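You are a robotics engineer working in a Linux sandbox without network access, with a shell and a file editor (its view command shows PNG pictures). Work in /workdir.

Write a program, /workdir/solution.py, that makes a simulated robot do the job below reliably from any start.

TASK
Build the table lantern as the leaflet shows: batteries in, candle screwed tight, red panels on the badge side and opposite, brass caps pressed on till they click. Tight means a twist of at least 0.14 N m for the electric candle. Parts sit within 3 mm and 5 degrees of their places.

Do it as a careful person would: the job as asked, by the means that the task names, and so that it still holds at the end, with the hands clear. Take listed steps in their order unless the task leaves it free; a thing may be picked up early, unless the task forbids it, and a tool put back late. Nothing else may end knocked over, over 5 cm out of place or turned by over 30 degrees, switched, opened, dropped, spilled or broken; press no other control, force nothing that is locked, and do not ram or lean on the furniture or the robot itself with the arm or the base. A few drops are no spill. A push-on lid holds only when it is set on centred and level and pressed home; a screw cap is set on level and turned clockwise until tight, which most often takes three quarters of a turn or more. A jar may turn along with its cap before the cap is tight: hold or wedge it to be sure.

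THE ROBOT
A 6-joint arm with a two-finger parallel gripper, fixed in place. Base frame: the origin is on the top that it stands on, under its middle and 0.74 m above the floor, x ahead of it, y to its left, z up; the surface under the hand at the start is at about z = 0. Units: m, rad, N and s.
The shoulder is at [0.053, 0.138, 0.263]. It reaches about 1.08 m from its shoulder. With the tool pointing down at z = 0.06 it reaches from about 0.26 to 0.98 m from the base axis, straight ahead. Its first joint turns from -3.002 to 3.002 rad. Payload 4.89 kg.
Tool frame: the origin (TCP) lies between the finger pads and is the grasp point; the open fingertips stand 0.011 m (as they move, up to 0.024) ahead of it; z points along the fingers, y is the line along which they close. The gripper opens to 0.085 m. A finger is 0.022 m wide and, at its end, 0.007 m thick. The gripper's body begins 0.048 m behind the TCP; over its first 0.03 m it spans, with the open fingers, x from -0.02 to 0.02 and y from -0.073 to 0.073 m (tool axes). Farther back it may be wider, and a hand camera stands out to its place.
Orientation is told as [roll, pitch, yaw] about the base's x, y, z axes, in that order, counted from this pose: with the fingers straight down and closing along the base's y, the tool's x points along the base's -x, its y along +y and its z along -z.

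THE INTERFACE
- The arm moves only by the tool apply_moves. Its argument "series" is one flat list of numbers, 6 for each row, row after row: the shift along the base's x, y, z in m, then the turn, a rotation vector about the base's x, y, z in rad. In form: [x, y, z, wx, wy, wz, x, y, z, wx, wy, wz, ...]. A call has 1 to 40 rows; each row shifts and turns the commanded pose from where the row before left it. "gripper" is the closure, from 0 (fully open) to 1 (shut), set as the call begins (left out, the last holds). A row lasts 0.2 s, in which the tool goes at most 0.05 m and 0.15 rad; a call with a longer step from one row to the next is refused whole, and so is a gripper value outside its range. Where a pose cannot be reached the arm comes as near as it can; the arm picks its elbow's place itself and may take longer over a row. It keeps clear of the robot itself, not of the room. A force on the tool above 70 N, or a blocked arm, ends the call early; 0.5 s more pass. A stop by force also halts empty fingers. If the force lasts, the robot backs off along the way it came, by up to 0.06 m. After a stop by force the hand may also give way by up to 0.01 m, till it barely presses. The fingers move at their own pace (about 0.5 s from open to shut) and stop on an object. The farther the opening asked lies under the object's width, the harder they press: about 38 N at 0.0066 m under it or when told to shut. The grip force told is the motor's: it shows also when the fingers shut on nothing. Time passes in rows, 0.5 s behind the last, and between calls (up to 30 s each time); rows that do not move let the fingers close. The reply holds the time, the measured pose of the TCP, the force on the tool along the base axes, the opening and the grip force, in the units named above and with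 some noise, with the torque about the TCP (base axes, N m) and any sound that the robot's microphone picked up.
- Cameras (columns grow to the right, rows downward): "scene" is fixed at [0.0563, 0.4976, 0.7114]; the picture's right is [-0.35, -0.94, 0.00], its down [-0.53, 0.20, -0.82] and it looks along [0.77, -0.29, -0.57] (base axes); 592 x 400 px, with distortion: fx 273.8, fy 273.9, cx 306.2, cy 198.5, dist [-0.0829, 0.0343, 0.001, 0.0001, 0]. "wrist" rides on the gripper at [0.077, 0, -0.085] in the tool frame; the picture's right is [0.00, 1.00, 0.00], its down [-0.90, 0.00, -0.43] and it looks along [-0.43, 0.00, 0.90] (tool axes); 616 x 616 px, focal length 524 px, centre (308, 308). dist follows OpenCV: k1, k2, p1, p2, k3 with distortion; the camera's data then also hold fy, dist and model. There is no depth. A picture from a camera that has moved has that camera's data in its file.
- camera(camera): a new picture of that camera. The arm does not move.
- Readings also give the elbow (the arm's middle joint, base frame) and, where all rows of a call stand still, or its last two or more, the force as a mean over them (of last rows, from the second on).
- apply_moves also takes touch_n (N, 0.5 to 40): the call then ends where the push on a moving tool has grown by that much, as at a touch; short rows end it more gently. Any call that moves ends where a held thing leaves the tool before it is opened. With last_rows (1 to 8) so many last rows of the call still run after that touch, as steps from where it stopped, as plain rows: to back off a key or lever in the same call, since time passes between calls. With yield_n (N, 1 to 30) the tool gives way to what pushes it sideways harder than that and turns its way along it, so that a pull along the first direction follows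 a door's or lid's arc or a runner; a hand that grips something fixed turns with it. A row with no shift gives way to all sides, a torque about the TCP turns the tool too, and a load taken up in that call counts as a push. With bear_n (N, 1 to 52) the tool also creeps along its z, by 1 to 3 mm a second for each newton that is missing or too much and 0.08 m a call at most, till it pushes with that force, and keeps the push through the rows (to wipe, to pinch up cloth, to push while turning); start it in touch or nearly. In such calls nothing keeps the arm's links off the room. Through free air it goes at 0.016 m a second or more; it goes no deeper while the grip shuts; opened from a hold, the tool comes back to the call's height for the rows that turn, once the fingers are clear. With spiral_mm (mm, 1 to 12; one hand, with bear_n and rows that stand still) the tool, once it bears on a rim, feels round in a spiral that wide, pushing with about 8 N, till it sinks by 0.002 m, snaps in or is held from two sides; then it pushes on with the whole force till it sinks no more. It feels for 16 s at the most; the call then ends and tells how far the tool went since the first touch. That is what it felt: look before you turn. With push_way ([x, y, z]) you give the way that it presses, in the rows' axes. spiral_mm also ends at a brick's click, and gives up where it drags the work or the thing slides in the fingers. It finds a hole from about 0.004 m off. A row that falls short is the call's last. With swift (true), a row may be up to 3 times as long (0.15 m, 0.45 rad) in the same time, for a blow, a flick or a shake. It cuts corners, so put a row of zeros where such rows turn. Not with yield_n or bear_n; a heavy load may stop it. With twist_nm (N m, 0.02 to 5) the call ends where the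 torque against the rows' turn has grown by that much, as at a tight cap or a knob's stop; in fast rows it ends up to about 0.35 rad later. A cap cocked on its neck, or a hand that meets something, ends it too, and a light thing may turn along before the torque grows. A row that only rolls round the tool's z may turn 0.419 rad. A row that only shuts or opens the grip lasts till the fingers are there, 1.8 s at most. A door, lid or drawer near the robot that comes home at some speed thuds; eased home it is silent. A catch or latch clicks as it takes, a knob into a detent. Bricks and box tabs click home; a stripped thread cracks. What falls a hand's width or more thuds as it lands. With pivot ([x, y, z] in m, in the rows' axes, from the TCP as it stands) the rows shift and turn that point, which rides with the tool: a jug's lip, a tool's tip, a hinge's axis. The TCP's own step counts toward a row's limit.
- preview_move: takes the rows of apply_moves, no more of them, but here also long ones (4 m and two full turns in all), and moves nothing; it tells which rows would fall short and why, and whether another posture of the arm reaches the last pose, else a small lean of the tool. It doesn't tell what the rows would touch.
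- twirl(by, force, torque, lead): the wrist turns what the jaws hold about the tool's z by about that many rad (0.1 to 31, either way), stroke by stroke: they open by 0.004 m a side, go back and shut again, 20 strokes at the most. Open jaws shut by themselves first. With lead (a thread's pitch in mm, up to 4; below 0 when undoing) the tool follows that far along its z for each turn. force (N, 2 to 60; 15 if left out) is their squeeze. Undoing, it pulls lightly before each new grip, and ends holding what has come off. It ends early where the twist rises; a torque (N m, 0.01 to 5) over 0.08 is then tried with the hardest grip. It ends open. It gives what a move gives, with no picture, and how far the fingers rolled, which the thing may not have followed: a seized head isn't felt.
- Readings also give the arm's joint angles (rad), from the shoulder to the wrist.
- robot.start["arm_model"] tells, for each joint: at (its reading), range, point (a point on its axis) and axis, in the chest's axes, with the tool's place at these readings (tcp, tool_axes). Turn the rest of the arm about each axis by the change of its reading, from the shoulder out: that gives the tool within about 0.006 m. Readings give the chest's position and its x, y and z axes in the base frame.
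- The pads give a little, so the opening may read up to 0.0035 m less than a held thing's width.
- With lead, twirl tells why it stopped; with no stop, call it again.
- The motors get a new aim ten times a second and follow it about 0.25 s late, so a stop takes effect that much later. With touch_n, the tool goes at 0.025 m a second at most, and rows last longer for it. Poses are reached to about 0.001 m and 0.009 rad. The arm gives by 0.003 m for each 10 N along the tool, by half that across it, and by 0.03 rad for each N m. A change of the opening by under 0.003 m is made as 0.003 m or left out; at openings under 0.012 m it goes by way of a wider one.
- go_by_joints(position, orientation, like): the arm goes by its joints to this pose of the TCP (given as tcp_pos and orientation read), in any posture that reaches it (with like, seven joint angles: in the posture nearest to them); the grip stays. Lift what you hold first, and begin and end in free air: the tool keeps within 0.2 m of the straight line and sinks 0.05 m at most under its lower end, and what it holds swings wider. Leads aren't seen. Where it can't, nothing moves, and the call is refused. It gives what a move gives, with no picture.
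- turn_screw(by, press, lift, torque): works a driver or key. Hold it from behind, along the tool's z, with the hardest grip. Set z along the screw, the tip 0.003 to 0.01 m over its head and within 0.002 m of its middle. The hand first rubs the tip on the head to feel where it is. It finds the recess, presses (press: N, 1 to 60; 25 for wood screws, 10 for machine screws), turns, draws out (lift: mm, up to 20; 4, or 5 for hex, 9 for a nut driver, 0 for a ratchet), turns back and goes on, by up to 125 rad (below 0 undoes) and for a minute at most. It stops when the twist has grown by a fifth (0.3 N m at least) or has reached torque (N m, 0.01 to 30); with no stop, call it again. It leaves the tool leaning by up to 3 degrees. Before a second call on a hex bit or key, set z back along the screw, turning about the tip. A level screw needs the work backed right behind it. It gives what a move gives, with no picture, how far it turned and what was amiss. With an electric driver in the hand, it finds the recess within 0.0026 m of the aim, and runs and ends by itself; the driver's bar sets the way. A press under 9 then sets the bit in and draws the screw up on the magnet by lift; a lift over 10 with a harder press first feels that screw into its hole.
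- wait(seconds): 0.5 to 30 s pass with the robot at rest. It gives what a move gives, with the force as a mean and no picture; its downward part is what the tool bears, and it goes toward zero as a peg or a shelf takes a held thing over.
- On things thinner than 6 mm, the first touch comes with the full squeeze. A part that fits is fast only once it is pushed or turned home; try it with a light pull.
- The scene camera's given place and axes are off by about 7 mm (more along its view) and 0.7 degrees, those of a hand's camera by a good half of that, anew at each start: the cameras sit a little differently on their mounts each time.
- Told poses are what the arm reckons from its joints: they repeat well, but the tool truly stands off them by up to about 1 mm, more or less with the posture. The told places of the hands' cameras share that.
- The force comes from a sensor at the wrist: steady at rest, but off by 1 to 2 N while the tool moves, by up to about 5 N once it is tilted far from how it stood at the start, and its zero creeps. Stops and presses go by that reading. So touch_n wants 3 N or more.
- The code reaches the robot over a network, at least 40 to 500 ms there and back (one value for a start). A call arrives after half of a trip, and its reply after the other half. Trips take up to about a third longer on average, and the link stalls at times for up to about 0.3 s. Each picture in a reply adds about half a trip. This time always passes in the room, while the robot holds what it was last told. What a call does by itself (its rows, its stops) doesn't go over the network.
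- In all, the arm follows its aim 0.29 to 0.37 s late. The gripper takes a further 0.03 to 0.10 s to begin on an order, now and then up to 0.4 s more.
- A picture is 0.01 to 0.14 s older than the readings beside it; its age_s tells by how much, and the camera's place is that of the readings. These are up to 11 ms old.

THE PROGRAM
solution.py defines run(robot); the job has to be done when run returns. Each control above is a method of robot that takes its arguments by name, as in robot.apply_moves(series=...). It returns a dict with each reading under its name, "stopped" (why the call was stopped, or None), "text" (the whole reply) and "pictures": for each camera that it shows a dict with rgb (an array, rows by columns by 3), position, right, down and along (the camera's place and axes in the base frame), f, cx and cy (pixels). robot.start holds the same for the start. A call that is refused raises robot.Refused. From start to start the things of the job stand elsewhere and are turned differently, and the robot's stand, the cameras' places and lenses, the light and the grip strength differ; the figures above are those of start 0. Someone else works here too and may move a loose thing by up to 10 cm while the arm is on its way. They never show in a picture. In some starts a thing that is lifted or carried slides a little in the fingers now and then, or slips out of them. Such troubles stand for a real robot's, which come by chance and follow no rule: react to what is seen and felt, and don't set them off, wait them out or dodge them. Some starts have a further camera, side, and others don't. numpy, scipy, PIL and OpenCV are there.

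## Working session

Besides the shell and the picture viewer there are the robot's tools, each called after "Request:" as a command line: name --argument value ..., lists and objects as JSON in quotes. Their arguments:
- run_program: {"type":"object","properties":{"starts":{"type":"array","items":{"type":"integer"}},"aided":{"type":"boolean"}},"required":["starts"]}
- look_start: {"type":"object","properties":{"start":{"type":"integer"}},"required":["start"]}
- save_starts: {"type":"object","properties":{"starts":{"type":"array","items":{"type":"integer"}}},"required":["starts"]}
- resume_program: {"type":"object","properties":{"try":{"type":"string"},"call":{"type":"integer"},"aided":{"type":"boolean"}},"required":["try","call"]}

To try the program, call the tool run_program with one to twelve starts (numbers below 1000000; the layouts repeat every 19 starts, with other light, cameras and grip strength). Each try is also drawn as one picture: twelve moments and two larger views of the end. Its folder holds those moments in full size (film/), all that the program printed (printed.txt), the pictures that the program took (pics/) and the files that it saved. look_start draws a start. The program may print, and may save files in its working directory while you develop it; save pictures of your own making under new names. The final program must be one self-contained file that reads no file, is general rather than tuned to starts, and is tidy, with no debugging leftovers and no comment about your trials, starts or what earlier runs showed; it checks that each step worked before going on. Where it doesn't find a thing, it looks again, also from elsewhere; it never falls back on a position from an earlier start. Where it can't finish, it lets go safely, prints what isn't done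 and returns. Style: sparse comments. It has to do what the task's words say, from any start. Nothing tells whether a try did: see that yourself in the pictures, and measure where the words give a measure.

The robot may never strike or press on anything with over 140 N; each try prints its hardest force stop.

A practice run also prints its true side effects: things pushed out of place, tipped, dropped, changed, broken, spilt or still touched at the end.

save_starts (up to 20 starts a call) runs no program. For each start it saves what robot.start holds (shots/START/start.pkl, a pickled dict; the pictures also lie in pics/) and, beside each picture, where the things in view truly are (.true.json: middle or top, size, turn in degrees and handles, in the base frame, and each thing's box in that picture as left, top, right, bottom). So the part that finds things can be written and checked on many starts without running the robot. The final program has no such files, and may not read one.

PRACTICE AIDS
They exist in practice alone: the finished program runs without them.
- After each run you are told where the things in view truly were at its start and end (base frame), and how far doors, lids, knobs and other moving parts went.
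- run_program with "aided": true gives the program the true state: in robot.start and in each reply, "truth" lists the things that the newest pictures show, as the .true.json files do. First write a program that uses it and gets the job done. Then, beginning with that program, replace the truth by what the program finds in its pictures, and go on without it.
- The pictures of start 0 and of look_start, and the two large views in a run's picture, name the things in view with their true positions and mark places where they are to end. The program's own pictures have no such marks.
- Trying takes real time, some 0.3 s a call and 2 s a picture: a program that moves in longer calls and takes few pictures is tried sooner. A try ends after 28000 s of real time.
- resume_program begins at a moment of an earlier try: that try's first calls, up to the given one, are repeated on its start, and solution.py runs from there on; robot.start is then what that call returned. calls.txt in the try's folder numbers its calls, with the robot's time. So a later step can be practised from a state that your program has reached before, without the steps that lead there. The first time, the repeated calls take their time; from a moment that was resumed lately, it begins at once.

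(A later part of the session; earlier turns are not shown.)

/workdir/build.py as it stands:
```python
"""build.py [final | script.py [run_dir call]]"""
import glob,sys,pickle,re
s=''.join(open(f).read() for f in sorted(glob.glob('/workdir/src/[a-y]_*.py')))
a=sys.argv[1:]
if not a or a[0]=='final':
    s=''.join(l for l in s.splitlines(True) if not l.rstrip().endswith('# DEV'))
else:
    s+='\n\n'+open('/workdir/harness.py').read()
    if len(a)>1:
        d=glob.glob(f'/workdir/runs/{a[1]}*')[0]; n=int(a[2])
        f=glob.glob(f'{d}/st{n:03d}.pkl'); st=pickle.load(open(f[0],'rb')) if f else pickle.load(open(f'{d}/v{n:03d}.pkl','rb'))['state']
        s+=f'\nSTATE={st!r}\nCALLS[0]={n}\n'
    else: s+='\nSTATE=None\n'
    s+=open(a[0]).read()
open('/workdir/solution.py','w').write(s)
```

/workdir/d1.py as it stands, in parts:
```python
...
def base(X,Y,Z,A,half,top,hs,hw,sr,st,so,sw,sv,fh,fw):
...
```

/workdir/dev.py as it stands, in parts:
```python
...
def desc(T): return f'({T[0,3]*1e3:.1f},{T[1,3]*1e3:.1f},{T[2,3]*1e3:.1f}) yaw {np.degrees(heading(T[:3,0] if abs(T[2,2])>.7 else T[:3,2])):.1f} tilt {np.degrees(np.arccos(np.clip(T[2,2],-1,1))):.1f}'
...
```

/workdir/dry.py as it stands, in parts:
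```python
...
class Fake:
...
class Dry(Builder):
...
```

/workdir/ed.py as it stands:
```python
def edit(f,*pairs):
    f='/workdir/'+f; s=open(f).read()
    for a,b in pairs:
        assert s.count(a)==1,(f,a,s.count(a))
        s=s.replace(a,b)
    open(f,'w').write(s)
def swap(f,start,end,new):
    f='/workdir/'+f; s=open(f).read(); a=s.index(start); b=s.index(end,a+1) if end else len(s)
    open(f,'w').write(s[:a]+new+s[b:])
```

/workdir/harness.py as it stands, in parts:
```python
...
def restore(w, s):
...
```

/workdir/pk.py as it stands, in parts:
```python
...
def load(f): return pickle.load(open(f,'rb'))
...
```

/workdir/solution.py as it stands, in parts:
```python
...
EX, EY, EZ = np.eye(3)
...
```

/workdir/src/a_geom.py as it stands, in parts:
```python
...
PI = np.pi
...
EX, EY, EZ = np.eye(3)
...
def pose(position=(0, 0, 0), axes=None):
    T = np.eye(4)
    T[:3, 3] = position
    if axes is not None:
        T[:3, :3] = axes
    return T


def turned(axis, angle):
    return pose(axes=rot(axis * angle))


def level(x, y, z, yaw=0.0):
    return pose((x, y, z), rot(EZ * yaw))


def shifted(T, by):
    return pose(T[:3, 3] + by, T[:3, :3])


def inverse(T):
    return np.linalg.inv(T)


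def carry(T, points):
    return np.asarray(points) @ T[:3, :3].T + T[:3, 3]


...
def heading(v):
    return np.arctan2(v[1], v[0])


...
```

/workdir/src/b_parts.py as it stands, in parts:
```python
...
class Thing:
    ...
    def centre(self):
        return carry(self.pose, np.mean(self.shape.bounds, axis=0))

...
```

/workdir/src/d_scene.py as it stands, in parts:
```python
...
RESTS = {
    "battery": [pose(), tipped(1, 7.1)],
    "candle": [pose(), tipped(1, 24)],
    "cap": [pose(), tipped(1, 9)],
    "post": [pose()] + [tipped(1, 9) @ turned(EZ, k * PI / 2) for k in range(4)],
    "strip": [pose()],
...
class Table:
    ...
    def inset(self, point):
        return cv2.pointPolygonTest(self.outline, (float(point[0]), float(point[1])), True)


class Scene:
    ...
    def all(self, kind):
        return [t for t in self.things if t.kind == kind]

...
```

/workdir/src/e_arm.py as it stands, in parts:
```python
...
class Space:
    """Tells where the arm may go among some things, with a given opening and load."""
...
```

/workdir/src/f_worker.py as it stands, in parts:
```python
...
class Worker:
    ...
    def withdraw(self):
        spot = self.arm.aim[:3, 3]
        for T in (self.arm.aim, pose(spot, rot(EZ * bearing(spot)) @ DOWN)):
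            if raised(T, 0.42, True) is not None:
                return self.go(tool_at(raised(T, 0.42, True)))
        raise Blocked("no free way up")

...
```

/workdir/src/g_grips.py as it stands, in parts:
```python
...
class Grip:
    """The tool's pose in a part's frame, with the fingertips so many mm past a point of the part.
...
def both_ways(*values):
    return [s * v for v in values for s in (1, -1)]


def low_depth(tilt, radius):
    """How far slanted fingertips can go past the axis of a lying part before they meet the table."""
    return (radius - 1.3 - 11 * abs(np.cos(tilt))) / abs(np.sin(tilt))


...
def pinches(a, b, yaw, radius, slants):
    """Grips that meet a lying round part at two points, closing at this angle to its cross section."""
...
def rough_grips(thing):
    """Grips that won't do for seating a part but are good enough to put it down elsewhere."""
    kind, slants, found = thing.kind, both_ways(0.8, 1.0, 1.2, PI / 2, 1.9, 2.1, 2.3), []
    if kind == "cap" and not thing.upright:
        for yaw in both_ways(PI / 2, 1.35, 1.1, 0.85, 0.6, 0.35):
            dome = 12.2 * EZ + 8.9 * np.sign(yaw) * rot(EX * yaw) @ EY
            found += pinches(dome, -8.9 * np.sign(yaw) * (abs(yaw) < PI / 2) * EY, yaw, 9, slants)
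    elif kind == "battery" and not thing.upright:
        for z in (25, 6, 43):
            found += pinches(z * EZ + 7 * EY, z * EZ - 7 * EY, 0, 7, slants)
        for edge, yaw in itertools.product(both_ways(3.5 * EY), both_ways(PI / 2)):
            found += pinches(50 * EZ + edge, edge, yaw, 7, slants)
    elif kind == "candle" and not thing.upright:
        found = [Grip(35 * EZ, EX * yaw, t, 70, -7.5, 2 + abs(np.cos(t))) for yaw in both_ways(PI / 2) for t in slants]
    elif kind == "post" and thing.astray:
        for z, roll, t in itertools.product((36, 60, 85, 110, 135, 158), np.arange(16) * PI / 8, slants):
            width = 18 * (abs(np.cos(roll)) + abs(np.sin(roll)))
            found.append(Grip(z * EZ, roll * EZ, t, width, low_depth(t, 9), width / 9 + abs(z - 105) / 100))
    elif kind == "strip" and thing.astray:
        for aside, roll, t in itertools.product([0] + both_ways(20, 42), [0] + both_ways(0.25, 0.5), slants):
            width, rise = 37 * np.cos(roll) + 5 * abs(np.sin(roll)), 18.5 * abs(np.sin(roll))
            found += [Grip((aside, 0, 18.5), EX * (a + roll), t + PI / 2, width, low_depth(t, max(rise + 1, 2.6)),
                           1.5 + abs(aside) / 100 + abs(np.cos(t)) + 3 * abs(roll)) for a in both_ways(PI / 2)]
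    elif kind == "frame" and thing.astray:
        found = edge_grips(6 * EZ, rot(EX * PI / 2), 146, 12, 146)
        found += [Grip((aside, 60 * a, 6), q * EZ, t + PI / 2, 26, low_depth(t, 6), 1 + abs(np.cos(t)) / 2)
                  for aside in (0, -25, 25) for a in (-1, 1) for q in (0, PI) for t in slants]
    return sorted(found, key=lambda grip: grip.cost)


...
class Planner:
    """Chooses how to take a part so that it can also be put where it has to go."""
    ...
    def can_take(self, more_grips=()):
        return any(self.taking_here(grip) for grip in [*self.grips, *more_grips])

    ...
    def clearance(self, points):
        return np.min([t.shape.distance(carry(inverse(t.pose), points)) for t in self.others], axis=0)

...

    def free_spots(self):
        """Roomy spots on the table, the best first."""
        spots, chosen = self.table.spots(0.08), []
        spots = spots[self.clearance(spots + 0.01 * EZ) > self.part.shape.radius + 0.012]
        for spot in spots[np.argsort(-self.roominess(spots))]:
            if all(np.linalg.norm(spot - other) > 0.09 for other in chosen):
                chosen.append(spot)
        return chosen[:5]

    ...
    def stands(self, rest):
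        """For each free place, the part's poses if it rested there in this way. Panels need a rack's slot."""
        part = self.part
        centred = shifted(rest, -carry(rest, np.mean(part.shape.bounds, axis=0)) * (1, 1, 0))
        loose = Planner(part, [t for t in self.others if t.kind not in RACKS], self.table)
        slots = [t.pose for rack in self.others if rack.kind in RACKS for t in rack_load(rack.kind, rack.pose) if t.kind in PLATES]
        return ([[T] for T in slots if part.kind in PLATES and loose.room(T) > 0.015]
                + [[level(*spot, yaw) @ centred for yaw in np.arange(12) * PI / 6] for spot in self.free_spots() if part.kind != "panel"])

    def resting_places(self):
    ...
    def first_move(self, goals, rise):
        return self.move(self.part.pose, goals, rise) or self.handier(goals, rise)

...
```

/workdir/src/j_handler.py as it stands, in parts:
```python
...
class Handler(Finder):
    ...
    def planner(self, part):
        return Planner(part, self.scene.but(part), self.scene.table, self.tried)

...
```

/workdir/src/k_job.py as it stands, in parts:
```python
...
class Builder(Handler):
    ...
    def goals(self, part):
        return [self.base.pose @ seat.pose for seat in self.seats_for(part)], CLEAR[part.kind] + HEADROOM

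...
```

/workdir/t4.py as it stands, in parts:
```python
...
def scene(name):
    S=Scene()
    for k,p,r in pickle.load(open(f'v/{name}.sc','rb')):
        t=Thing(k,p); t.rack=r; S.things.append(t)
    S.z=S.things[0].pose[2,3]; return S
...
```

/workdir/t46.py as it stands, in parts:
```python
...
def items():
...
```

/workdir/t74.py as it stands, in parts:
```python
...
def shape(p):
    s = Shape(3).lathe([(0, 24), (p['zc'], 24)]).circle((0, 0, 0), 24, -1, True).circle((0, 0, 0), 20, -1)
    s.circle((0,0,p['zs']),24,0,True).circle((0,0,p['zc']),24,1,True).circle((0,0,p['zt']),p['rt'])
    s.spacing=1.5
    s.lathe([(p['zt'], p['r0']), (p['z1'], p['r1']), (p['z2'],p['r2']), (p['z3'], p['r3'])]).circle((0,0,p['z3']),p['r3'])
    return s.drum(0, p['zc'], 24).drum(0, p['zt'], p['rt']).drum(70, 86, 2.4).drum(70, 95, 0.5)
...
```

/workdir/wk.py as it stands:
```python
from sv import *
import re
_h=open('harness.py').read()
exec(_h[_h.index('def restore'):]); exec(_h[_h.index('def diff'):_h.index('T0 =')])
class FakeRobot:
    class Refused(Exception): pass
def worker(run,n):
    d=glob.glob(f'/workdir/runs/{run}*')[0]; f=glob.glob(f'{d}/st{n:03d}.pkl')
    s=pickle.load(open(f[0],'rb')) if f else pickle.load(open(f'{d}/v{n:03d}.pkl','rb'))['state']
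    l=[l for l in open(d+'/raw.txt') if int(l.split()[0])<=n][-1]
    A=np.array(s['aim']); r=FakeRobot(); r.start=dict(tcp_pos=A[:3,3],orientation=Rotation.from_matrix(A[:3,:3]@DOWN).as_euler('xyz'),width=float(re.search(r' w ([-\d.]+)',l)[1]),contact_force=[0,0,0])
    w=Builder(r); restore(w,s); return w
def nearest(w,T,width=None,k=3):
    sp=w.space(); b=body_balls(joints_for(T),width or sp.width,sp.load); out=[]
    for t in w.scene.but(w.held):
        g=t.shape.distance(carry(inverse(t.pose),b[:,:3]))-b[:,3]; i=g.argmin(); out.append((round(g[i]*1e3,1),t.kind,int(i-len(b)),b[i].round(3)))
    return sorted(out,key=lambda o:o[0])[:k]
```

```bash
cd /workdir && grep -n "RESTS" src/*.py | head; grep -n "^RESTS" -A8 src/*.py; grep -n "def base_shape" -A22 src/b_parts.py; cat src/i_finder.py; python3 - <<'E'
import cv2,numpy as np
ims=[]
for n,(x,y) in {545:(1043-760,233),547:(257,469-380),549:(577-380,568-380),551:(955-760,570-380)}.items():
    im=cv2.imread(f'runs/107_start1088/pics/{n}_wrist.png'); x,y=int(x*616/380),int(y*616/380)
    ims.append(cv2.resize(im[y-60:y+60,x-60:x+60],(360,360),interpolation=cv2.INTER_CUBIC))
cv2.imwrite('v/a.png',np.hstack(ims))
E
```

```text
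src/d_scene.py:48:RESTS = {
src/d_scene.py:318:        for (cue, along), rest in itertools.product(CUES[kind], RESTS[kind]):
src/g_grips.py:272:        return [T for rest in RESTS[self.part.kind] for poses in self.stands(rest) for T in poses]
src/g_grips.py:285:        part, rests = self.part, RESTS[self.part.kind]
src/d_scene.py:48:RESTS = {
src/d_scene.py-49-    "battery": [pose(), tipped(1, 7.1)],
src/d_scene.py-50-    "candle": [pose(), tipped(1, 24)],
src/d_scene.py-51-    "cap": [pose(), tipped(1, 9)],
src/d_scene.py-52-    "post": [pose()] + [tipped(1, 9) @ turned(EZ, k * PI / 2) for k in range(4)],
src/d_scene.py-53-    "strip": [pose()],
src/d_scene.py-54-    "panel": [pose()],
src/d_scene.py-55-    "frame": [pose(), tipped(0.7, 65), tipped(0.7, 65) @ turned(EZ, PI / 2)],
src/d_scene.py-56-}
7:def base_shape():
8-    s = Shape(3.5).patch((0, 0, 35), 75 * EX, 75 * EY).solid((-75, -75, 0), (75, 75, 35))
9-    s.solid((-78, -78, 0), (78, 78, 10)).circle((0, 0, 55), 19.65).drum(35, 55, 19.5)
10-    for a, b in CORNERS:
11-        s.patch((58 * a, 58 * b, 35), 6.05 * EX, 6.05 * EY)
12-    for a in (-1, 1):
13-        s.patch((8.35 * a, 0, 55), 7.27 * EX, 7.27 * EY)
14-    return s
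15-
16-
17-def frame_shape():
18-    s = Shape().solid((-48, -7, 39), (48, 7, 51)).solid((-47, -6, 0), (47, 6, 12))
19-    s.patch((0, 0, 12), 73 * EX, 73 * EY).patch((0, 0, 0), 73 * EY, 73 * EX)
20-    for a in (-1, 1):
21-        s.patch((0, 26.5 * a, 12), 47 * EX, 20.5 * EY).patch((0, 26.5 * a, 0), 20.5 * EY, 47 * EX)
22-        s.solid((42 * a - 5, -6, 12), (42 * a + 5, 6, 40))
23-        s.solid((60 * a - 13, -73, 0), (60 * a + 13, 73, 12)).solid((-73, 60 * a - 13, 0), (73, 60 * a + 13, 12))
24-    for a, b in CORNERS:
25-        s.circle((58 * a, 58 * b, 12), 4.5)
26-    return s
27-
28-
29-def post_shape():


# ---------------------------------------------------------------- keeping track of things

class Finder(Worker):
    def __init__(self, robot):
        super().__init__(robot)
        self.base, self.base_moved, self.base_checked = None, False, False
        self.last_seen, self.felt_empty, self.surveys = {}, [], 0

    @property
    def seated(self):
        return [t for t in self.scene.things if t.seat]

    def free_seats(self, kind=None):
        taken = [t.seat for t in self.seated]
        return [seat for seat in SEATS if seat not in taken and kind in (None, seat.kind)]

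    def fresh_survey(self):
        """Views of the whole table. A swing to the right brings the shoulder forward, so the leaflet is sought first."""
        offset, views, unsure = (0.0, 0.15, -0.15)[self.surveys % 3], [], not self.scene.all("leaflet")
        self.surveys += 1
        self.withdraw()
        self.open_to(OPEN)
        for arcs in SURVEY:
            if views and not self.lens.cast.any():
                self.lens.cast = table_colour(views)
            if views and unsure:
                self.scene.find_leaflet(Plan(views, *WORK_AREA))
            views += self.survey(arcs, offset)
        if not views:
            raise Blocked("no place to look from")
        return views

    def look_round(self):
        self.lens.error = np.eye(4)
        views = self.fresh_survey()
        self.base = self.scene.find_base(Plan(views, *WORK_AREA), self.lens)
        if self.base is None:
            raise Trouble("the lantern's base is not to be seen")
        self.find_large_things(Plan(views, *WORK_AREA))
        if not self.scene.all("leaflet") and self.surveys < 3:
            raise Trouble("the leaflet is not to be seen")
        return views

    def find_parts(self, views):
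        views += self.calibrate(views)
        plan = Plan(views, *WORK_AREA)
        self.find_large_things(plan)
        for kind in ("frame", "holder"):
            self.scene.add_found(kind, self.scene.find_flat(kind, plan), 1)
        for kind in ("candle", "battery", "cap"):
            self.follow_hints(kind, views)
        log('\n' + '\n'.join('  ' + t.kind + ' ' + desc(t.pose) for t in self.scene.things))  # DEV
        turned_right = facing_badge(self.base.pose, views, self.scene.but(self.base))
        unseen = ["badge"] * (turned_right is None) + [kind for kind in RACKS if not self.scene.all(kind)]
        if unseen:
            raise Trouble(f"the {unseen[0]} is not to be seen")
        self.base.pose, self.base_moved = turned_right, False
        for part in self.scene.all("post") + self.scene.all("panel"):
            views += self.read_marks(part, views)

    def find_large_things(self, plan):
        scene = self.scene
        scene.things, scene.table.z = [self.base] + scene.all("leaflet"), self.base.pose[2, 3]
        scene.find_leaflet(plan)
        for kind in RACKS:
            scene.find_rack(kind, plan)
        scene.table.find_outline(plan.views, scene.things)

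    def calibrate(self, views):
        """Learns the table's height and colour and the camera's mounting from views round the base."""
        base, others, close = self.base, self.scene.but(self.base), []
        top = carry(base.pose, base.shape.edges[::8, 0])
        for _ in range(4):
            close.append(self.look(top, 0.27, close, [base]))
        for reach in (0.012, 0.003):
            base.pose = fit(base.shape, base.pose, views + close, (0.01, 0.01, 0.01, 0, 0, 0.1), others,
                            reach=reach, lens=self.lens).pose
        for view in close:
            self.see_lantern(view)
        base.pose[2, 3] = self.scene.table.z = self.feel_height() - 0.035
        for reach in (0.005, 0.002):
            base.pose = fit(base.shape, base.pose, views + close, (0.01, 0.01, 0, 0.002, 0.002, 0.1), others,
                            reach=reach, lens=self.lens).pose
        log('felt base', desc(base.pose), self.lens.error[:3, 3] * 1e3, rotvec(self.lens.error[:3, :3]) * 1e3)  # DEV
        base.pose = level(*base.pose[:3, 3], heading(base.pose[:3, 0]))
        turn = np.linspace(0, 4 * PI, 120)
        ring = carry(base.pose, np.c_[np.cos(turn), np.sin(turn), 0 * turn] * np.linspace(0.12, 0.14, 120)[:, None])
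        tints = tint_at(ring, views + close, self.scene.things)
        warmth = tints[:, 0] - tints[:, 2]
        self.lens.cast = self.lens.cast + np.median(tints[warmth < np.percentile(warmth, 60)], axis=0)
        return close

    def feel_height(self):
        """Touches the base's top with the shut fingers and returns its height."""
        self.open_to(0)
        spots = [carry(self.base.pose, (0.033 * a, 0.033 * b, 0.035)) for a, b in CORNERS]
        poses = [pose(spot + (fingertip(0) + 0.012) * EZ, rot(EZ * yaw) @ DOWN)
                 for spot in spots for yaw in np.arange(8) * PI / 4]
        above = max(poses, key=self.space(self.base).gap)
        self.go(shifted(above, 0.04 * EZ))
        self.see_lantern(self.snap())
        touched = self.arm.through((above, 0.005), (shifted(above, -0.025 * EZ), 0.001), touch_n=4)
        height = self.arm.tool[2, 3] - fingertip(0)
        self.arm.fly(straight(self.arm.aim, shifted(above, 0.05 * EZ)))
        if not touched or abs(height - spots[0][2]) > 0.008:
            raise Trouble("the base is not where it was seen")
        self.see_lantern(self.snap())
        return height

    def follow_hints(self, kind, views):
        """Adds the round things that these views hint at and that close looks from two sides bear out."""
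        scene, visited, added = self.scene, [], []
        for hint in scene.find_round(kind, views):
            guess, close = Thing(kind, hint.pose), []
            if len(scene.all(kind)) == NEEDED[kind] or hint.score < CHANCE or len(visited) > 7:
                break
            if scene.room_for(guess) and all(np.linalg.norm(guess.centre - spot) > 0.04 for spot in visited):
                visited.append(guess.centre)
                with contextlib.suppress(Blocked):
                    for _ in range(2):
                        close.append(self.look(carry(guess.pose, guess.shape.cloud), 0.25, close))
                fits = [f for f in scene.find_round(kind, close) if near(f.pose, hint.pose, 0.1, 4)]
                if fit(guess.shape, hint.pose, close, ON_TABLE, scene.things).support > -1:
                    fits.append(hint)
                added += scene.add_found(kind, fits, NEEDED[kind])
                log('  hint', kind, desc(hint.pose), hint.score, '->', max([f.score for f in fits], default=0.0), [desc(t.pose) for t in added[-1:]])  # DEV
        return added

    def read_marks(self, part, views):
        """Reads a panel's colour or where a post's grooves lie. Returns the closer views that this took."""
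        closer = []
        while len(closer) < 6:
            if part.kind == "panel":
                reading = part.red = is_red(part.pose, views + closer, self.scene.things)
            else:
                reading = facing_grooves(part.pose, views + closer, self.scene.but(part), both=len(closer) < 3)
                part.pose = part.pose if reading is None else reading
            if reading is not None:
                log('  marks', part.kind, len(closer))  # DEV
                return closer
            closer.append(self.look(part.centre[None] + 0.03 * EZ, 0.3, closer, [part]))
        self.forget(part)
        raise Trouble(f"the sides of a {part.kind} are not to be seen")

    def lantern_shape(self):
        back = inverse(self.base.pose)
        return Assembly([(t.shape, back @ t.pose) for t in [self.base] + self.seated])

    def move_lantern(self, T):
        change = level(*T[:2, 3], self.scene.z, heading(T[:3, 0])) @ inverse(self.base.pose)
        for thing in [self.base] + self.seated:
            thing.pose = change @ thing.pose

    def see_lantern(self, view):
        """The base's pose as this view shows it. A poor view will do only after a check from elsewhere."""
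        found = fit(self.lantern_shape(), self.base.pose, [view], (0.002, 0.002, 0.0002, 0, 0, 0.01),
                    self.scene.but(self.base, *self.seated), reach=0.003)
        log('  lantern', diff(inverse(self.base.pose) @ found.pose), found.score, found.count)  # DEV
        if found.support > 1.5:
            return found.pose
        if self.base_checked:
            return self.base.pose
        self.base_moved = True
        raise Trouble("the lantern does not show where it was")

    def find_lantern(self):
        base, views = self.base, []
        shape, others = self.lantern_shape(), self.scene.but(base, self.held, *self.seated)
        for _ in range(4):
            views.append(self.look(base.pose[None, :3, 3] + 0.1 * EZ, 0.38, views, [base] + self.seated))
            plan, fits = Plan(views, base.pose[:2, 3] - 0.3, base.pose[:2, 3] + 0.3), []
            for T in plan.matches(shape, level(0, 0, self.scene.z), PI / 2, 4) + [base.pose]:
                nearest = min((T @ turned(EZ, k * PI / 2) for k in range(4)), key=lambda P: apart(P, base.pose)[1])
                badged = None if self.seated else facing_badge(nearest, views, others)
                fits.append(fit(shape, nearest if badged is None else badged, views, ON_TABLE, others, reach=0.006))
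            best = max(fits, key=lambda f: f.score * (f.count > 100))
            log('find lantern', desc(best.pose), best.score, best.count)  # DEV
            if best.score > 0.42 and len(views) > 1:
                self.move_lantern(best.pose)
                self.base_moved, self.base_checked = False, True
                return
        raise Trouble("the lantern is not to be seen")

    def see_candle(self, candle):
        """Checks that the candle sits level on its socket. Returns how far it has gone down the thread."""
        view = self.snap()
        self.move_lantern(self.see_lantern(view))
        place = self.base.pose @ candle.seat.pose
        found, sits = fit_on_socket(place, [view], self.scene.but(candle))
        log('  candle', diff(inverse(place) @ found.pose), found.score, found.count)  # DEV
        if not sits or found.score < least_score("candle"):
            self.forget(candle)
            raise Trouble("the candle does not sit level on its socket")
        return (place - found.pose)[2, 3]

    def forget(self, thing):
        self.last_seen[thing.kind] = np.r_[thing.centre[:2], self.scene.z]
        self.scene.things.remove(thing)

    def see_leaflet(self, leaflet):
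        """Corrects the leaflet's pose after it has been moved."""
        views = []
        with contextlib.suppress(Blocked):
            for end in (-0.12, 0.12):
                views.append(self.look(carry(leaflet.pose, [(end, 0.12, 0.21)]), 0.3, (), [leaflet]))
        found = fit(leaflet.shape, leaflet.pose, views, ON_TABLE, self.scene.but(leaflet), reach=0.012)
        log('  seen', diff(inverse(leaflet.pose) @ found.pose), found.score, found.count)  # DEV
        if found.support > 1:
            leaflet.pose = found.pose

    def restock(self, kind):
        """Looks for a missing thing: round the spot where it was last, then all over the table."""
        spot, views = self.last_seen.pop(kind, None), []
        if kind == "leaflet":
            return self.scene.find_leaflet(Plan(self.fresh_survey(), *WORK_AREA))
        self.open_to(OPEN)
        if spot is not None:
            around = spot + 0.06 * np.array([(a, b, 0.2) for a, b in CORNERS + ((0, 0),)])
            for _ in range(4):
                views.append(self.look(around, 0.3 + 1.2 * SHAPES[kind].radius, views))
                if len(views) > 1 and self.search(kind, views):
                    return
        if not self.search(kind, views + self.fresh_survey()):
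            raise Trouble(f"a {kind} is not to be found")

    def search(self, kind, views):
        """Adds missing things of this kind that show in their rack, in a seat or on the table."""
        scene, wanted, added = self.scene, NEEDED[kind], []
        fits = [(fit_racked(part, views, scene.things), None) for part in scene.empty_slots(kind)]
        for seat in self.free_seats(kind):
            place = self.base.pose @ seat.pose
            if kind == "candle":
                found, sits = fit_on_socket(place, views, scene.things)
                fits.append((found, seat if sits else None))
            else:
                fits.append((fit(SHAPES[kind], place, views, (0.0005, 0.0005, 0.002, 0, 0, 0), scene.things, reach=0.003), seat))
        log('  slots', [(round(f.score, 2), f.count) for f, _ in fits])  # DEV
        for found, seat in sorted(fits, key=lambda pair: -pair[0].score):
            if found.score > 0.55 and found.count > 40 and seat not in self.felt_empty and len(scene.all(kind)) < wanted:
                added.append(Thing(kind, self.base.pose @ seat.pose if seat else found.pose))
                added[-1].seat = seat
                scene.things.append(added[-1])
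        if kind in ROUND:
            added += self.follow_hints(kind, views)
        if kind in MARKINGS and len(scene.all(kind)) < wanted:
            added += scene.add_found(kind, scene.find_astray(kind, views), wanted, astray=True)
        log('search', kind, [desc(t.pose) for t in added])  # DEV
        for part in added:
            if not part.seat and (kind == "panel" or (kind == "post" and part.upright)):
                self.read_marks(part, views)
        return added

    def confirm(self, part, view):
        """Corrects the pose of a part that is about to be taken."""
        before, rest = part.pose, Scene(self.scene.but(part), self.scene.table)
        if part.astray:
            found = fit(part.shape, before, [view], (0.002, 0.002, 0.0007, 0.02, 0.02, 0.04), rest.things)
        elif f"{part.kind} rack" in RACKS:
            found = fit(part.shape, before, [view], (0.001, 0.001, 0.0003, 0.01, 0.003, 0.01), rest.things, before, 0.002)
        else:
            turn = 0 if part.kind in ROUND and part.upright else 0.1
            found = fit(part.shape, before, [view], (0.004, 0.004, 0, 0, 0, turn), rest.things)
        log('  confirm', diff(inverse(before) @ found.pose), found.score, found.count)  # DEV
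        for rival in rest.find_round(part.kind, [view]) if part.kind in ROUND else ():
            other = Thing(part.kind, rival.pose)
            if rival.score > found.score + 0.1 and np.linalg.norm(other.centre - part.centre) < 0.04 and rest.room_for(other):
                log('  rival', desc(rival.pose), rival.score)  # DEV
                found = rival
        if part.kind == "cap":
            found = right_way_round(found, view, rest.things)
        if found.score < least_score(part.kind) - 0.02:
            self.forget(part)
            raise Trouble(f"the {part.kind} is not where it was")
        part.pose = found.pose
        if not near(before, part.pose, 0.007, 0.3):
            raise Trouble(f"the {part.kind} has shifted")
```

View /workdir/v/a.png

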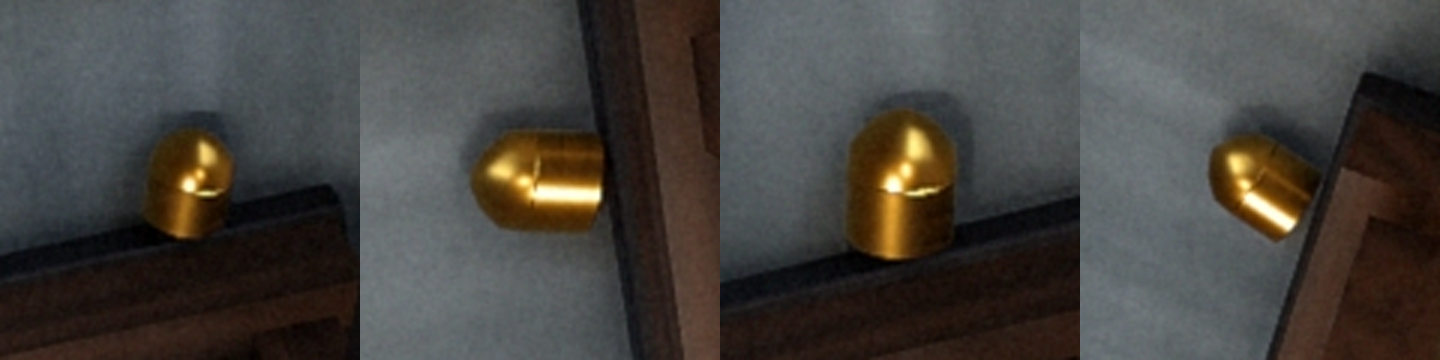

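```bash
cd /workdir && head -20 dry.py; cat > t110.py <<'E'
from t85 import *
import json
def ray(n,x,y):
    d=json.load(open(f'runs/107_start1088/pics/{n}_wrist.json')); x,y=x*616/380,y*616/380
    v=np.array(d['along'])+(x-308)/d['f']*np.array(d['right'])+(y-308)/d['f']*np.array(d['down']); p=np.array(d['position'])
    return p+v*(0.029-p[2])/v[2]
P=[ray(545,283,233),ray(547,257,89),ray(549,197,188),ray(551,195,190)]; print(np.round(P,3))
keep=pickle.load(open('stg/5.pkl','rb')); s=keep[19][1]; w=Dry(Fake(np.array(s['aim']))); restore(w,s)
for t in w.scene.things:
    if not t.seat: print(t.kind,desc(t.pose))
c=carry(inverse(w.base.pose),np.mean(P,0)); print(c)
cap=[t for t in w.scene.all('cap') if not t.seat][0]
k=int(np.round(np.arctan2(*( (c[1],0) if abs(c[1])>abs(c[0]) else (0,c[0])))/(PI/2)))
for off in (-.001,0,.002):
  for yaw in (-.3,-.15,0,.15,.3):
    wall=w.base.pose@turned(EZ,k*PI/2); loc=carry(inverse(wall),np.mean(P,0))
    L=RESTS['cap'][1]; T=level(0,0,0,yaw-heading(L[:3,2]))@L
    T=shifted(T,(.078+off-carry(T,cap.shape.cloud)[:,0].min(),loc[1],0)); cap.pose=wall@T
    t=time.time(); p=w.planner(cap); print(off,yaw,desc(cap.pose),p.can_take(),p.can_take(p.rough),round(time.time()-t,1),flush=True)
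E
timeout 100 python3 t110.py
```

```text
"""dry.py [-v] run... : plan the whole job offline from a run's first full state"""
from wk import *
import wk,dev,traceback,warnings; warnings.simplefilter("ignore")
LOGS=[]
import os
def _log(*a):
    LOGS.append(a)
    if os.environ.get("V") and a[0][0]!=" ": print(round(time.process_time()),*a,file=sys.stderr,flush=True)
dev.log=_log
dev.diff=diff; dev.save=lambda w:0
class Fake:
    class Refused(Exception): pass
    def __init__(s,T): s.T=T; s.w=.085; s.start=s.read(); s.next=0; s.q=[]
    def read(s,stopped=None):
        return dict(tcp_pos=s.T[:3,3].copy(),orientation=Rotation.from_matrix(s.T[:3,:3]@DOWN).as_euler('xyz'),width=s.w,contact_force=[0,0,0],torque=[0,0,0],stopped=stopped,text='',grasp_force=0)
    def apply_moves(s,series,gripper=None,**k):
        for r in np.reshape(series,(-1,6)): s.T=pose(s.T[:3,3]+r[:3],rot(r[3:])@s.T[:3,:3]); q=joints_for(s.T); s.q+=[q]*(q is not None)
        if gripper is not None: s.w=max((1-gripper)*OPEN,s.next); s.next=0
        return s.read()
class Dry(Builder):
[[ 0.574 -0.404  0.029]
 [ 0.58  -0.4    0.029]
 [ 0.572 -0.404  0.029]
 [ 0.574 -0.4    0.029]]
base (612.8,-309.7,19.4) yaw -172.8 tilt 0.0
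leaflet (475.4,-376.0,19.4) yaw 93.5 tilt 0.0
post rack (589.7,-65.3,19.4) yaw 89.9 tilt 0.0
panel rack (629.5,-581.0,19.4) yaw 90.0 tilt 0.0
strip rack (793.8,-580.1,19.4) yaw 90.1 tilt 0.0
holder (839.5,-150.5,19.4) yaw 90.0 tilt 0.0
cap (686.5,-446.4,28.4) yaw 145.3 tilt 90.0
[0.0488 0.0865 0.0096]
-0.001 -0.3 (574.3,-394.9,28.4) yaw -100.0 tilt 90.0 False False 2.3
-0.001 -0.15 (574.1,-393.6,28.4) yaw -91.4 tilt 90.0 False False 2.2
-0.001 0 (574.0,-392.3,28.4) yaw -82.8 tilt 90.0 True True 0.1
-0.001 0.15 (574.1,-393.6,28.4) yaw -74.2 tilt 90.0 False False 2.4
-0.001 0.3 (574.3,-394.9,28.4) yaw -65.6 tilt 90.0 False False 2.4
0 -0.3 (574.4,-395.9,28.4) yaw -100.0 tilt 90.0 False False 2.4
0 -0.15 (574.3,-394.6,28.4) yaw -91.4 tilt 90.0 False False 2.3
0 0 (574.1,-393.3,28.4) yaw -82.8 tilt 90.0 True True 0.1
0 0.15 (574.3,-394.6,28.4) yaw -74.2 tilt 90.0 False False 2.4
0 0.3 (574.4,-395.9,28.4) yaw -65.6 tilt 90.0 False False 2.4
0.002 -0.3 (574.7,-397.9,28.4) yaw -100.0 tilt 90.0 False False 2.3
0.002 -0.15 (574.5,-396.6,28.4) yaw -91.4 tilt 90.0 True True 0.1
0.002 0 (574.4,-395.2,28.4) yaw -82.8 tilt 90.0 True True 0.1
0.002 0.15 (574.5,-396.6,28.4) yaw -74.2 tilt 90.0 True True 0.1
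0.002 0.3 (574.7,-397.9,28.4) yaw -65.6 tilt 90.0 False False 2.3
```

```bash
cd /workdir && python3 - <<'E'
from ed import edit
edit('src/g_grips.py',
('''            found += pinches(dome, -8.9 * np.sign(yaw) * (abs(yaw) < PI / 2) * EY, yaw, 9, slants)
''','''            found += pinches(dome, -8.9 * np.sign(yaw) * (abs(yaw) < PI / 2) * EY, yaw, 9, slants)
        found += [Grip(z * EZ, np.zeros(3), t, 18, low_depth(t, 9), z / 3 - abs(t)) for z in (15.5, 17.5) for t in both_ways(1.2, 1.28)]
'''),
('''    def free_spots(self):
        """Roomy spots on the table, the best first."""
        spots, chosen = self.table.spots(0.08), []
        spots = spots[self.clearance(spots + 0.01 * EZ) > self.part.shape.radius + 0.012]
''','''    def free_spots(self, inset=0.08, radius=None):
        """Roomy spots on the table at least so far from its edge, the best first."""
        spots, chosen = self.table.spots(0.08), []
        spots = spots[self.clearance(spots + 0.01 * EZ) > (radius or self.part.shape.radius) + 0.012]
'''),
('''            if all(np.linalg.norm(spot - other) > 0.09 for other in chosen):
''','''            if self.table.inset(spot) > inset and all(np.linalg.norm(spot - other) > 0.09 for other in chosen):
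'''),
('''        """For each free place, the part's poses if it rested there in this way. Panels need a rack's slot."""
        part = self.part
''','''        """For each free place, the part's poses if it rested there in this way.

        Panels need a rack's slot. For an upright post, places where it cannot topple off the table come first.
        """
        part, spots = self.part, self.free_spots()
        if part.kind == "post" and rest[2, 2] > 0.9:
            spots = self.free_spots(0.19, 0.04) + spots
'''),
('''for spot in self.free_spots() if part.kind != "panel"])''','''for spot in spots if part.kind != "panel"])'''))
E
sed -i 's/p.can_take(),p.can_take(p.rough),/bool(p.first_move(*w.goals(cap))),/; s/for off in (-.001,0,.002)/for off in (0,)/; s/(-.3,-.15,0,.15,.3)/(-.45,-.3,-.15,.15,.3,.45)/' t110.py
cat > t111.py <<'E'
from t85 import *
import io,contextlib
Space.improved=lambda s,r,c:r
for lay in map(int,sys.argv[1:]):
    rng=np.random.default_rng(lay); keep=pickle.load(open(f'stg/{lay}.pkl','rb')); s=keep[4][1]; w=Dry(Fake(np.array(s['aim']))); restore(w,s); w.withdraw()
    part=[t for t in w.scene.all('post') if not t.seat][0]; p=w.planner(part); a=part.centre.copy()
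    while True:
        c=a[:2]+rng.random()*(w.base.pose[:2,3]-a[:2])+rng.normal(0,.07,2); T=level(*c,w.scene.z,rng.random()*2*PI)@RESTS['post'][1]; t=Thing('post',T)
        if w.scene.table.inset(t.centre)>.1 and p.clearance(carry(T,t.shape.cloud)).min()>.02: break
    part.pose,part.astray=T,True; t=time.time(); m=w.planner(part).first_move(*w.goals(part))
    print(lay,m and m.end is not None and (desc(m.end),round(w.scene.table.inset(m.end[:3,3]),3),round(m.cost,2),p.clearance(m.end[None,:3,3]+.01*EZ).round(3)),round(time.time()-t),flush=True)
E
head -5 wk.py; (timeout 70 python3 t110.py | tail -6 > o110.txt &) ; timeout 70 python3 t111.py 15 0 3 7 11; cat o110.txt
```

```text
from sv import *
import re
_h=open('harness.py').read()
exec(_h[_h.index('def restore'):]); exec(_h[_h.index('def diff'):_h.index('T0 =')])
class FakeRobot:
15 ('(450.0,-650.0,19.7) yaw 0.0 tilt 0.0', 0.2, np.float64(2.18), array([0.099])) 0
0 ('(690.0,190.0,0.0) yaw 0.0 tilt 0.0', 0.198, np.float64(2.2), array([0.086])) 0
3 ('(690.0,-190.0,20.0) yaw 60.0 tilt 0.0', 0.21, np.float64(2.69), array([0.064])) 2
7 None 2
11 ('(710.0,-130.0,20.5) yaw 60.0 tilt 0.0', 0.194, np.float64(2.08), array([0.071])) 2
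```

```bash
cd /workdir && cat > t111.py <<'E'
from t85 import *
Space.improved=lambda s,r,c:r
new=Planner.free_spots
old=lambda s,inset=.08,radius=None: [] if radius else new(s)
for seed in range(int(sys.argv[1]),int(sys.argv[2])):
    lay=seed%19
    rng=np.random.default_rng(seed); keep=pickle.load(open(f'stg/{lay}.pkl','rb')); s=keep[4 if seed<19 else 3+seed%4][1]; w=Dry(Fake(np.array(s['aim']))); restore(w,s)
    part=[t for t in w.scene.all('post') if not t.seat][0]; p=w.planner(part); a=part.centre.copy()
    while True:
        c=a[:2]+rng.random()*(w.base.pose[:2,3]-a[:2])+rng.normal(0,.07,2); T=level(*c,w.scene.z,rng.random()*2*PI)@RESTS['post'][1]; t=Thing('post',T)
        if w.scene.table.inset(t.centre)>.1 and p.clearance(carry(T,t.shape.cloud)).min()>.02: break
    part.pose,part.astray=T,True; out=[]
    for f in (new,old):
        Planner.free_spots=f; t=time.time(); m=w.planner(part).first_move(*w.goals(part))
        out.append((m and m.end is not None and (round(m.end[2,2]),round(w.scene.table.inset(m.end[:3,3]),2),round(float(p.clearance(m.end[None,:3,3]+.01*EZ)[0]),2)),round(time.time()-t)))
    print(seed,out,flush=True)
E
cat o110.txt; (timeout 50 python3 t111.py 19 38 > o111.txt &) ; timeout 50 python3 t111.py 0 19; cat o111.txt o110.txt
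```

```text
0 [((1, 0.2, 0.09), 1), ((1, 0.08, 0.12), 3)]
1 [((1, 0.19, 0.06), 2), ((1, 0.09, 0.16), 2)]
2 [((1, 0.33, 0.07), 2), ((1, 0.1, 0.18), 0)]
3 [((1, 0.21, 0.06), 2), ((1, 0.09, 0.11), 1)]
4 [((1, 0.28, 0.07), 2), ((1, 0.1, 0.16), 7)]
5 [((1, 0.21, 0.08), 2), ((1, 0.09, 0.12), 0)]
6 [((1, 0.33, 0.08), 2), ((1, 0.08, 0.19), 1)]
7 [(None, 2), (None, 2)]
8 [((1, 0.21, 0.08), 2), ((1, 0.08, 0.15), 0)]
9 [((1, 0.2, 0.08), 2), ((1, 0.08, 0.12), 1)]
10 [((1, 0.2, 0.08), 2), ((1, 0.08, 0.12), 2)]
11 [((1, 0.19, 0.07), 2), ((1, 0.08, 0.19), 0)]
12 [((1, 0.19, 0.09), 2), ((1, 0.09, 0.12), 2)]
19 [((1, 0.21, 0.07), 1), ((1, 0.08, 0.12), 4)]
20 [((1, 0.19, 0.07), 2), ((1, 0.09, 0.16), 2)]
21 [((0, 0.0, 0.19), 7), ((0, 0.0, 0.19), 4)]
22 [((1, 0.29, 0.07), 2), ((1, 0.09, 0.11), 2)]
23 [((1, 0.32, 0.07), 3), ((1, 0.08, 0.18), 4)]
24 [((1, 0.21, 0.08), 2), ((1, 0.09, 0.12), 2)]
25 [(None, 2), (None, 2)]
26 [((1, 0.25, 0.07), 2), ((1, 0.09, 0.16), 2)]
27 [((1, 0.21, 0.07), 1), ((1, 0.21, 0.12), 2)]
0 -0.45 (574.6,-397.1,28.4) yaw -108.6 tilt 90.0 False 2.3
0 -0.3 (574.4,-395.9,28.4) yaw -100.0 tilt 90.0 False 2.4
0 -0.15 (574.3,-394.6,28.4) yaw -91.4 tilt 90.0 True 3.4
0 0.15 (574.3,-394.6,28.4) yaw -74.2 tilt 90.0 True 3.5
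0 0.3 (574.4,-395.9,28.4) yaw -65.6 tilt 90.0 True 3.7
0 0.45 (574.6,-397.1,28.4) yaw -57.0 tilt 90.0 False 4.4
```

```bash
cd /workdir && python3 - <<'E'
from ed import edit
edit('src/g_grips.py',
('''        found += [Grip(z * EZ, np.zeros(3), t, 18, low_depth(t, 9), z / 3 - abs(t)) for z in (15.5, 17.5) for t in both_ways(1.2, 1.28)]
''','''        for z, yaw, t in itertools.product((15.5, 17.5), (0, 0.25, -0.25), both_ways(1.2, 1.28)):
            found.append(Grip(z * EZ, EX * yaw, t, 18, low_depth(t, 9), z / 3 + abs(yaw) - abs(t)))
'''))
E
sed 's/(-.45,-.3,-.15,.15,.3,.45)/(-.6,-.45,-.3)/' t110.py > t110a.py; sed 's/(-.45,-.3,-.15,.15,.3,.45)/(.15,.45,.6)/' t110.py > t110b.py
timeout 40 python3 t110a.py > o1.txt & timeout 40 python3 t110b.py > o2.txt; wait; tail -n3 o1.txt o2.txt
python3 build.py final && cp solution.py fin_108.py && cp -r src src_bak_108 && diff fin_105.py fin_108.py; python3 -c "import solution"
```

```text
==> o1.txt <==
0 -0.6 (574.7,-398.2,28.4) yaw -117.2 tilt 90.0 True 3.2
0 -0.45 (574.6,-397.1,28.4) yaw -108.6 tilt 90.0 True 3.6
0 -0.3 (574.4,-395.9,28.4) yaw -100.0 tilt 90.0 True 3.6

==> o2.txt <==
0 0.15 (574.3,-394.6,28.4) yaw -74.2 tilt 90.0 True 3.7
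0 0.45 (574.6,-397.1,28.4) yaw -57.0 tilt 90.0 True 3.6
0 0.6 (574.7,-398.2,28.4) yaw -48.4 tilt 90.0 True 3.2
1598a1599,1600
>         for z, yaw, t in itertools.product((15.5, 17.5), (0, 0.25, -0.25), both_ways(1.2, 1.28)):
>             found.append(Grip(z * EZ, EX * yaw, t, 18, low_depth(t, 9), z / 3 + abs(yaw) - abs(t)))
1739,1740c1741,1742
<     def free_spots(self):
<         """Roomy spots on the table, the best first."""
---
>     def free_spots(self, inset=0.08, radius=None):
>         """Roomy spots on the table at least so far from its edge, the best first."""
1742c1744
<         spots = spots[self.clearance(spots + 0.01 * EZ) > self.part.shape.radius + 0.012]
---
>         spots = spots[self.clearance(spots + 0.01 * EZ) > (radius or self.part.shape.radius) + 0.012]
1744c1746
<             if all(np.linalg.norm(spot - other) > 0.09 for other in chosen):
---
>             if self.table.inset(spot) > inset and all(np.linalg.norm(spot - other) > 0.09 for other in chosen):
1757,1758c1759,1765
<         """For each free place, the part's poses if it rested there in this way. Panels need a rack's slot."""
<         part = self.part
---
>         """For each free place, the part's poses if it rested there in this way.
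> 
>         Panels need a rack's slot. For an upright post, places where it cannot topple off the table come first.
>         """
>         part, spots = self.part, self.free_spots()
>         if part.kind == "post" and rest[2, 2] > 0.9:
>             spots = self.free_spots(0.19, 0.04) + spots
1763c1770
<                 + [[level(*spot, yaw) @ centred for yaw in np.arange(12) * PI / 6] for spot in self.free_spots() if part.kind != "panel"])
---
>                 + [[level(*spot, yaw) @ centred for yaw in np.arange(12) * PI / 6] for spot in spots if part.kind != "panel"])
```

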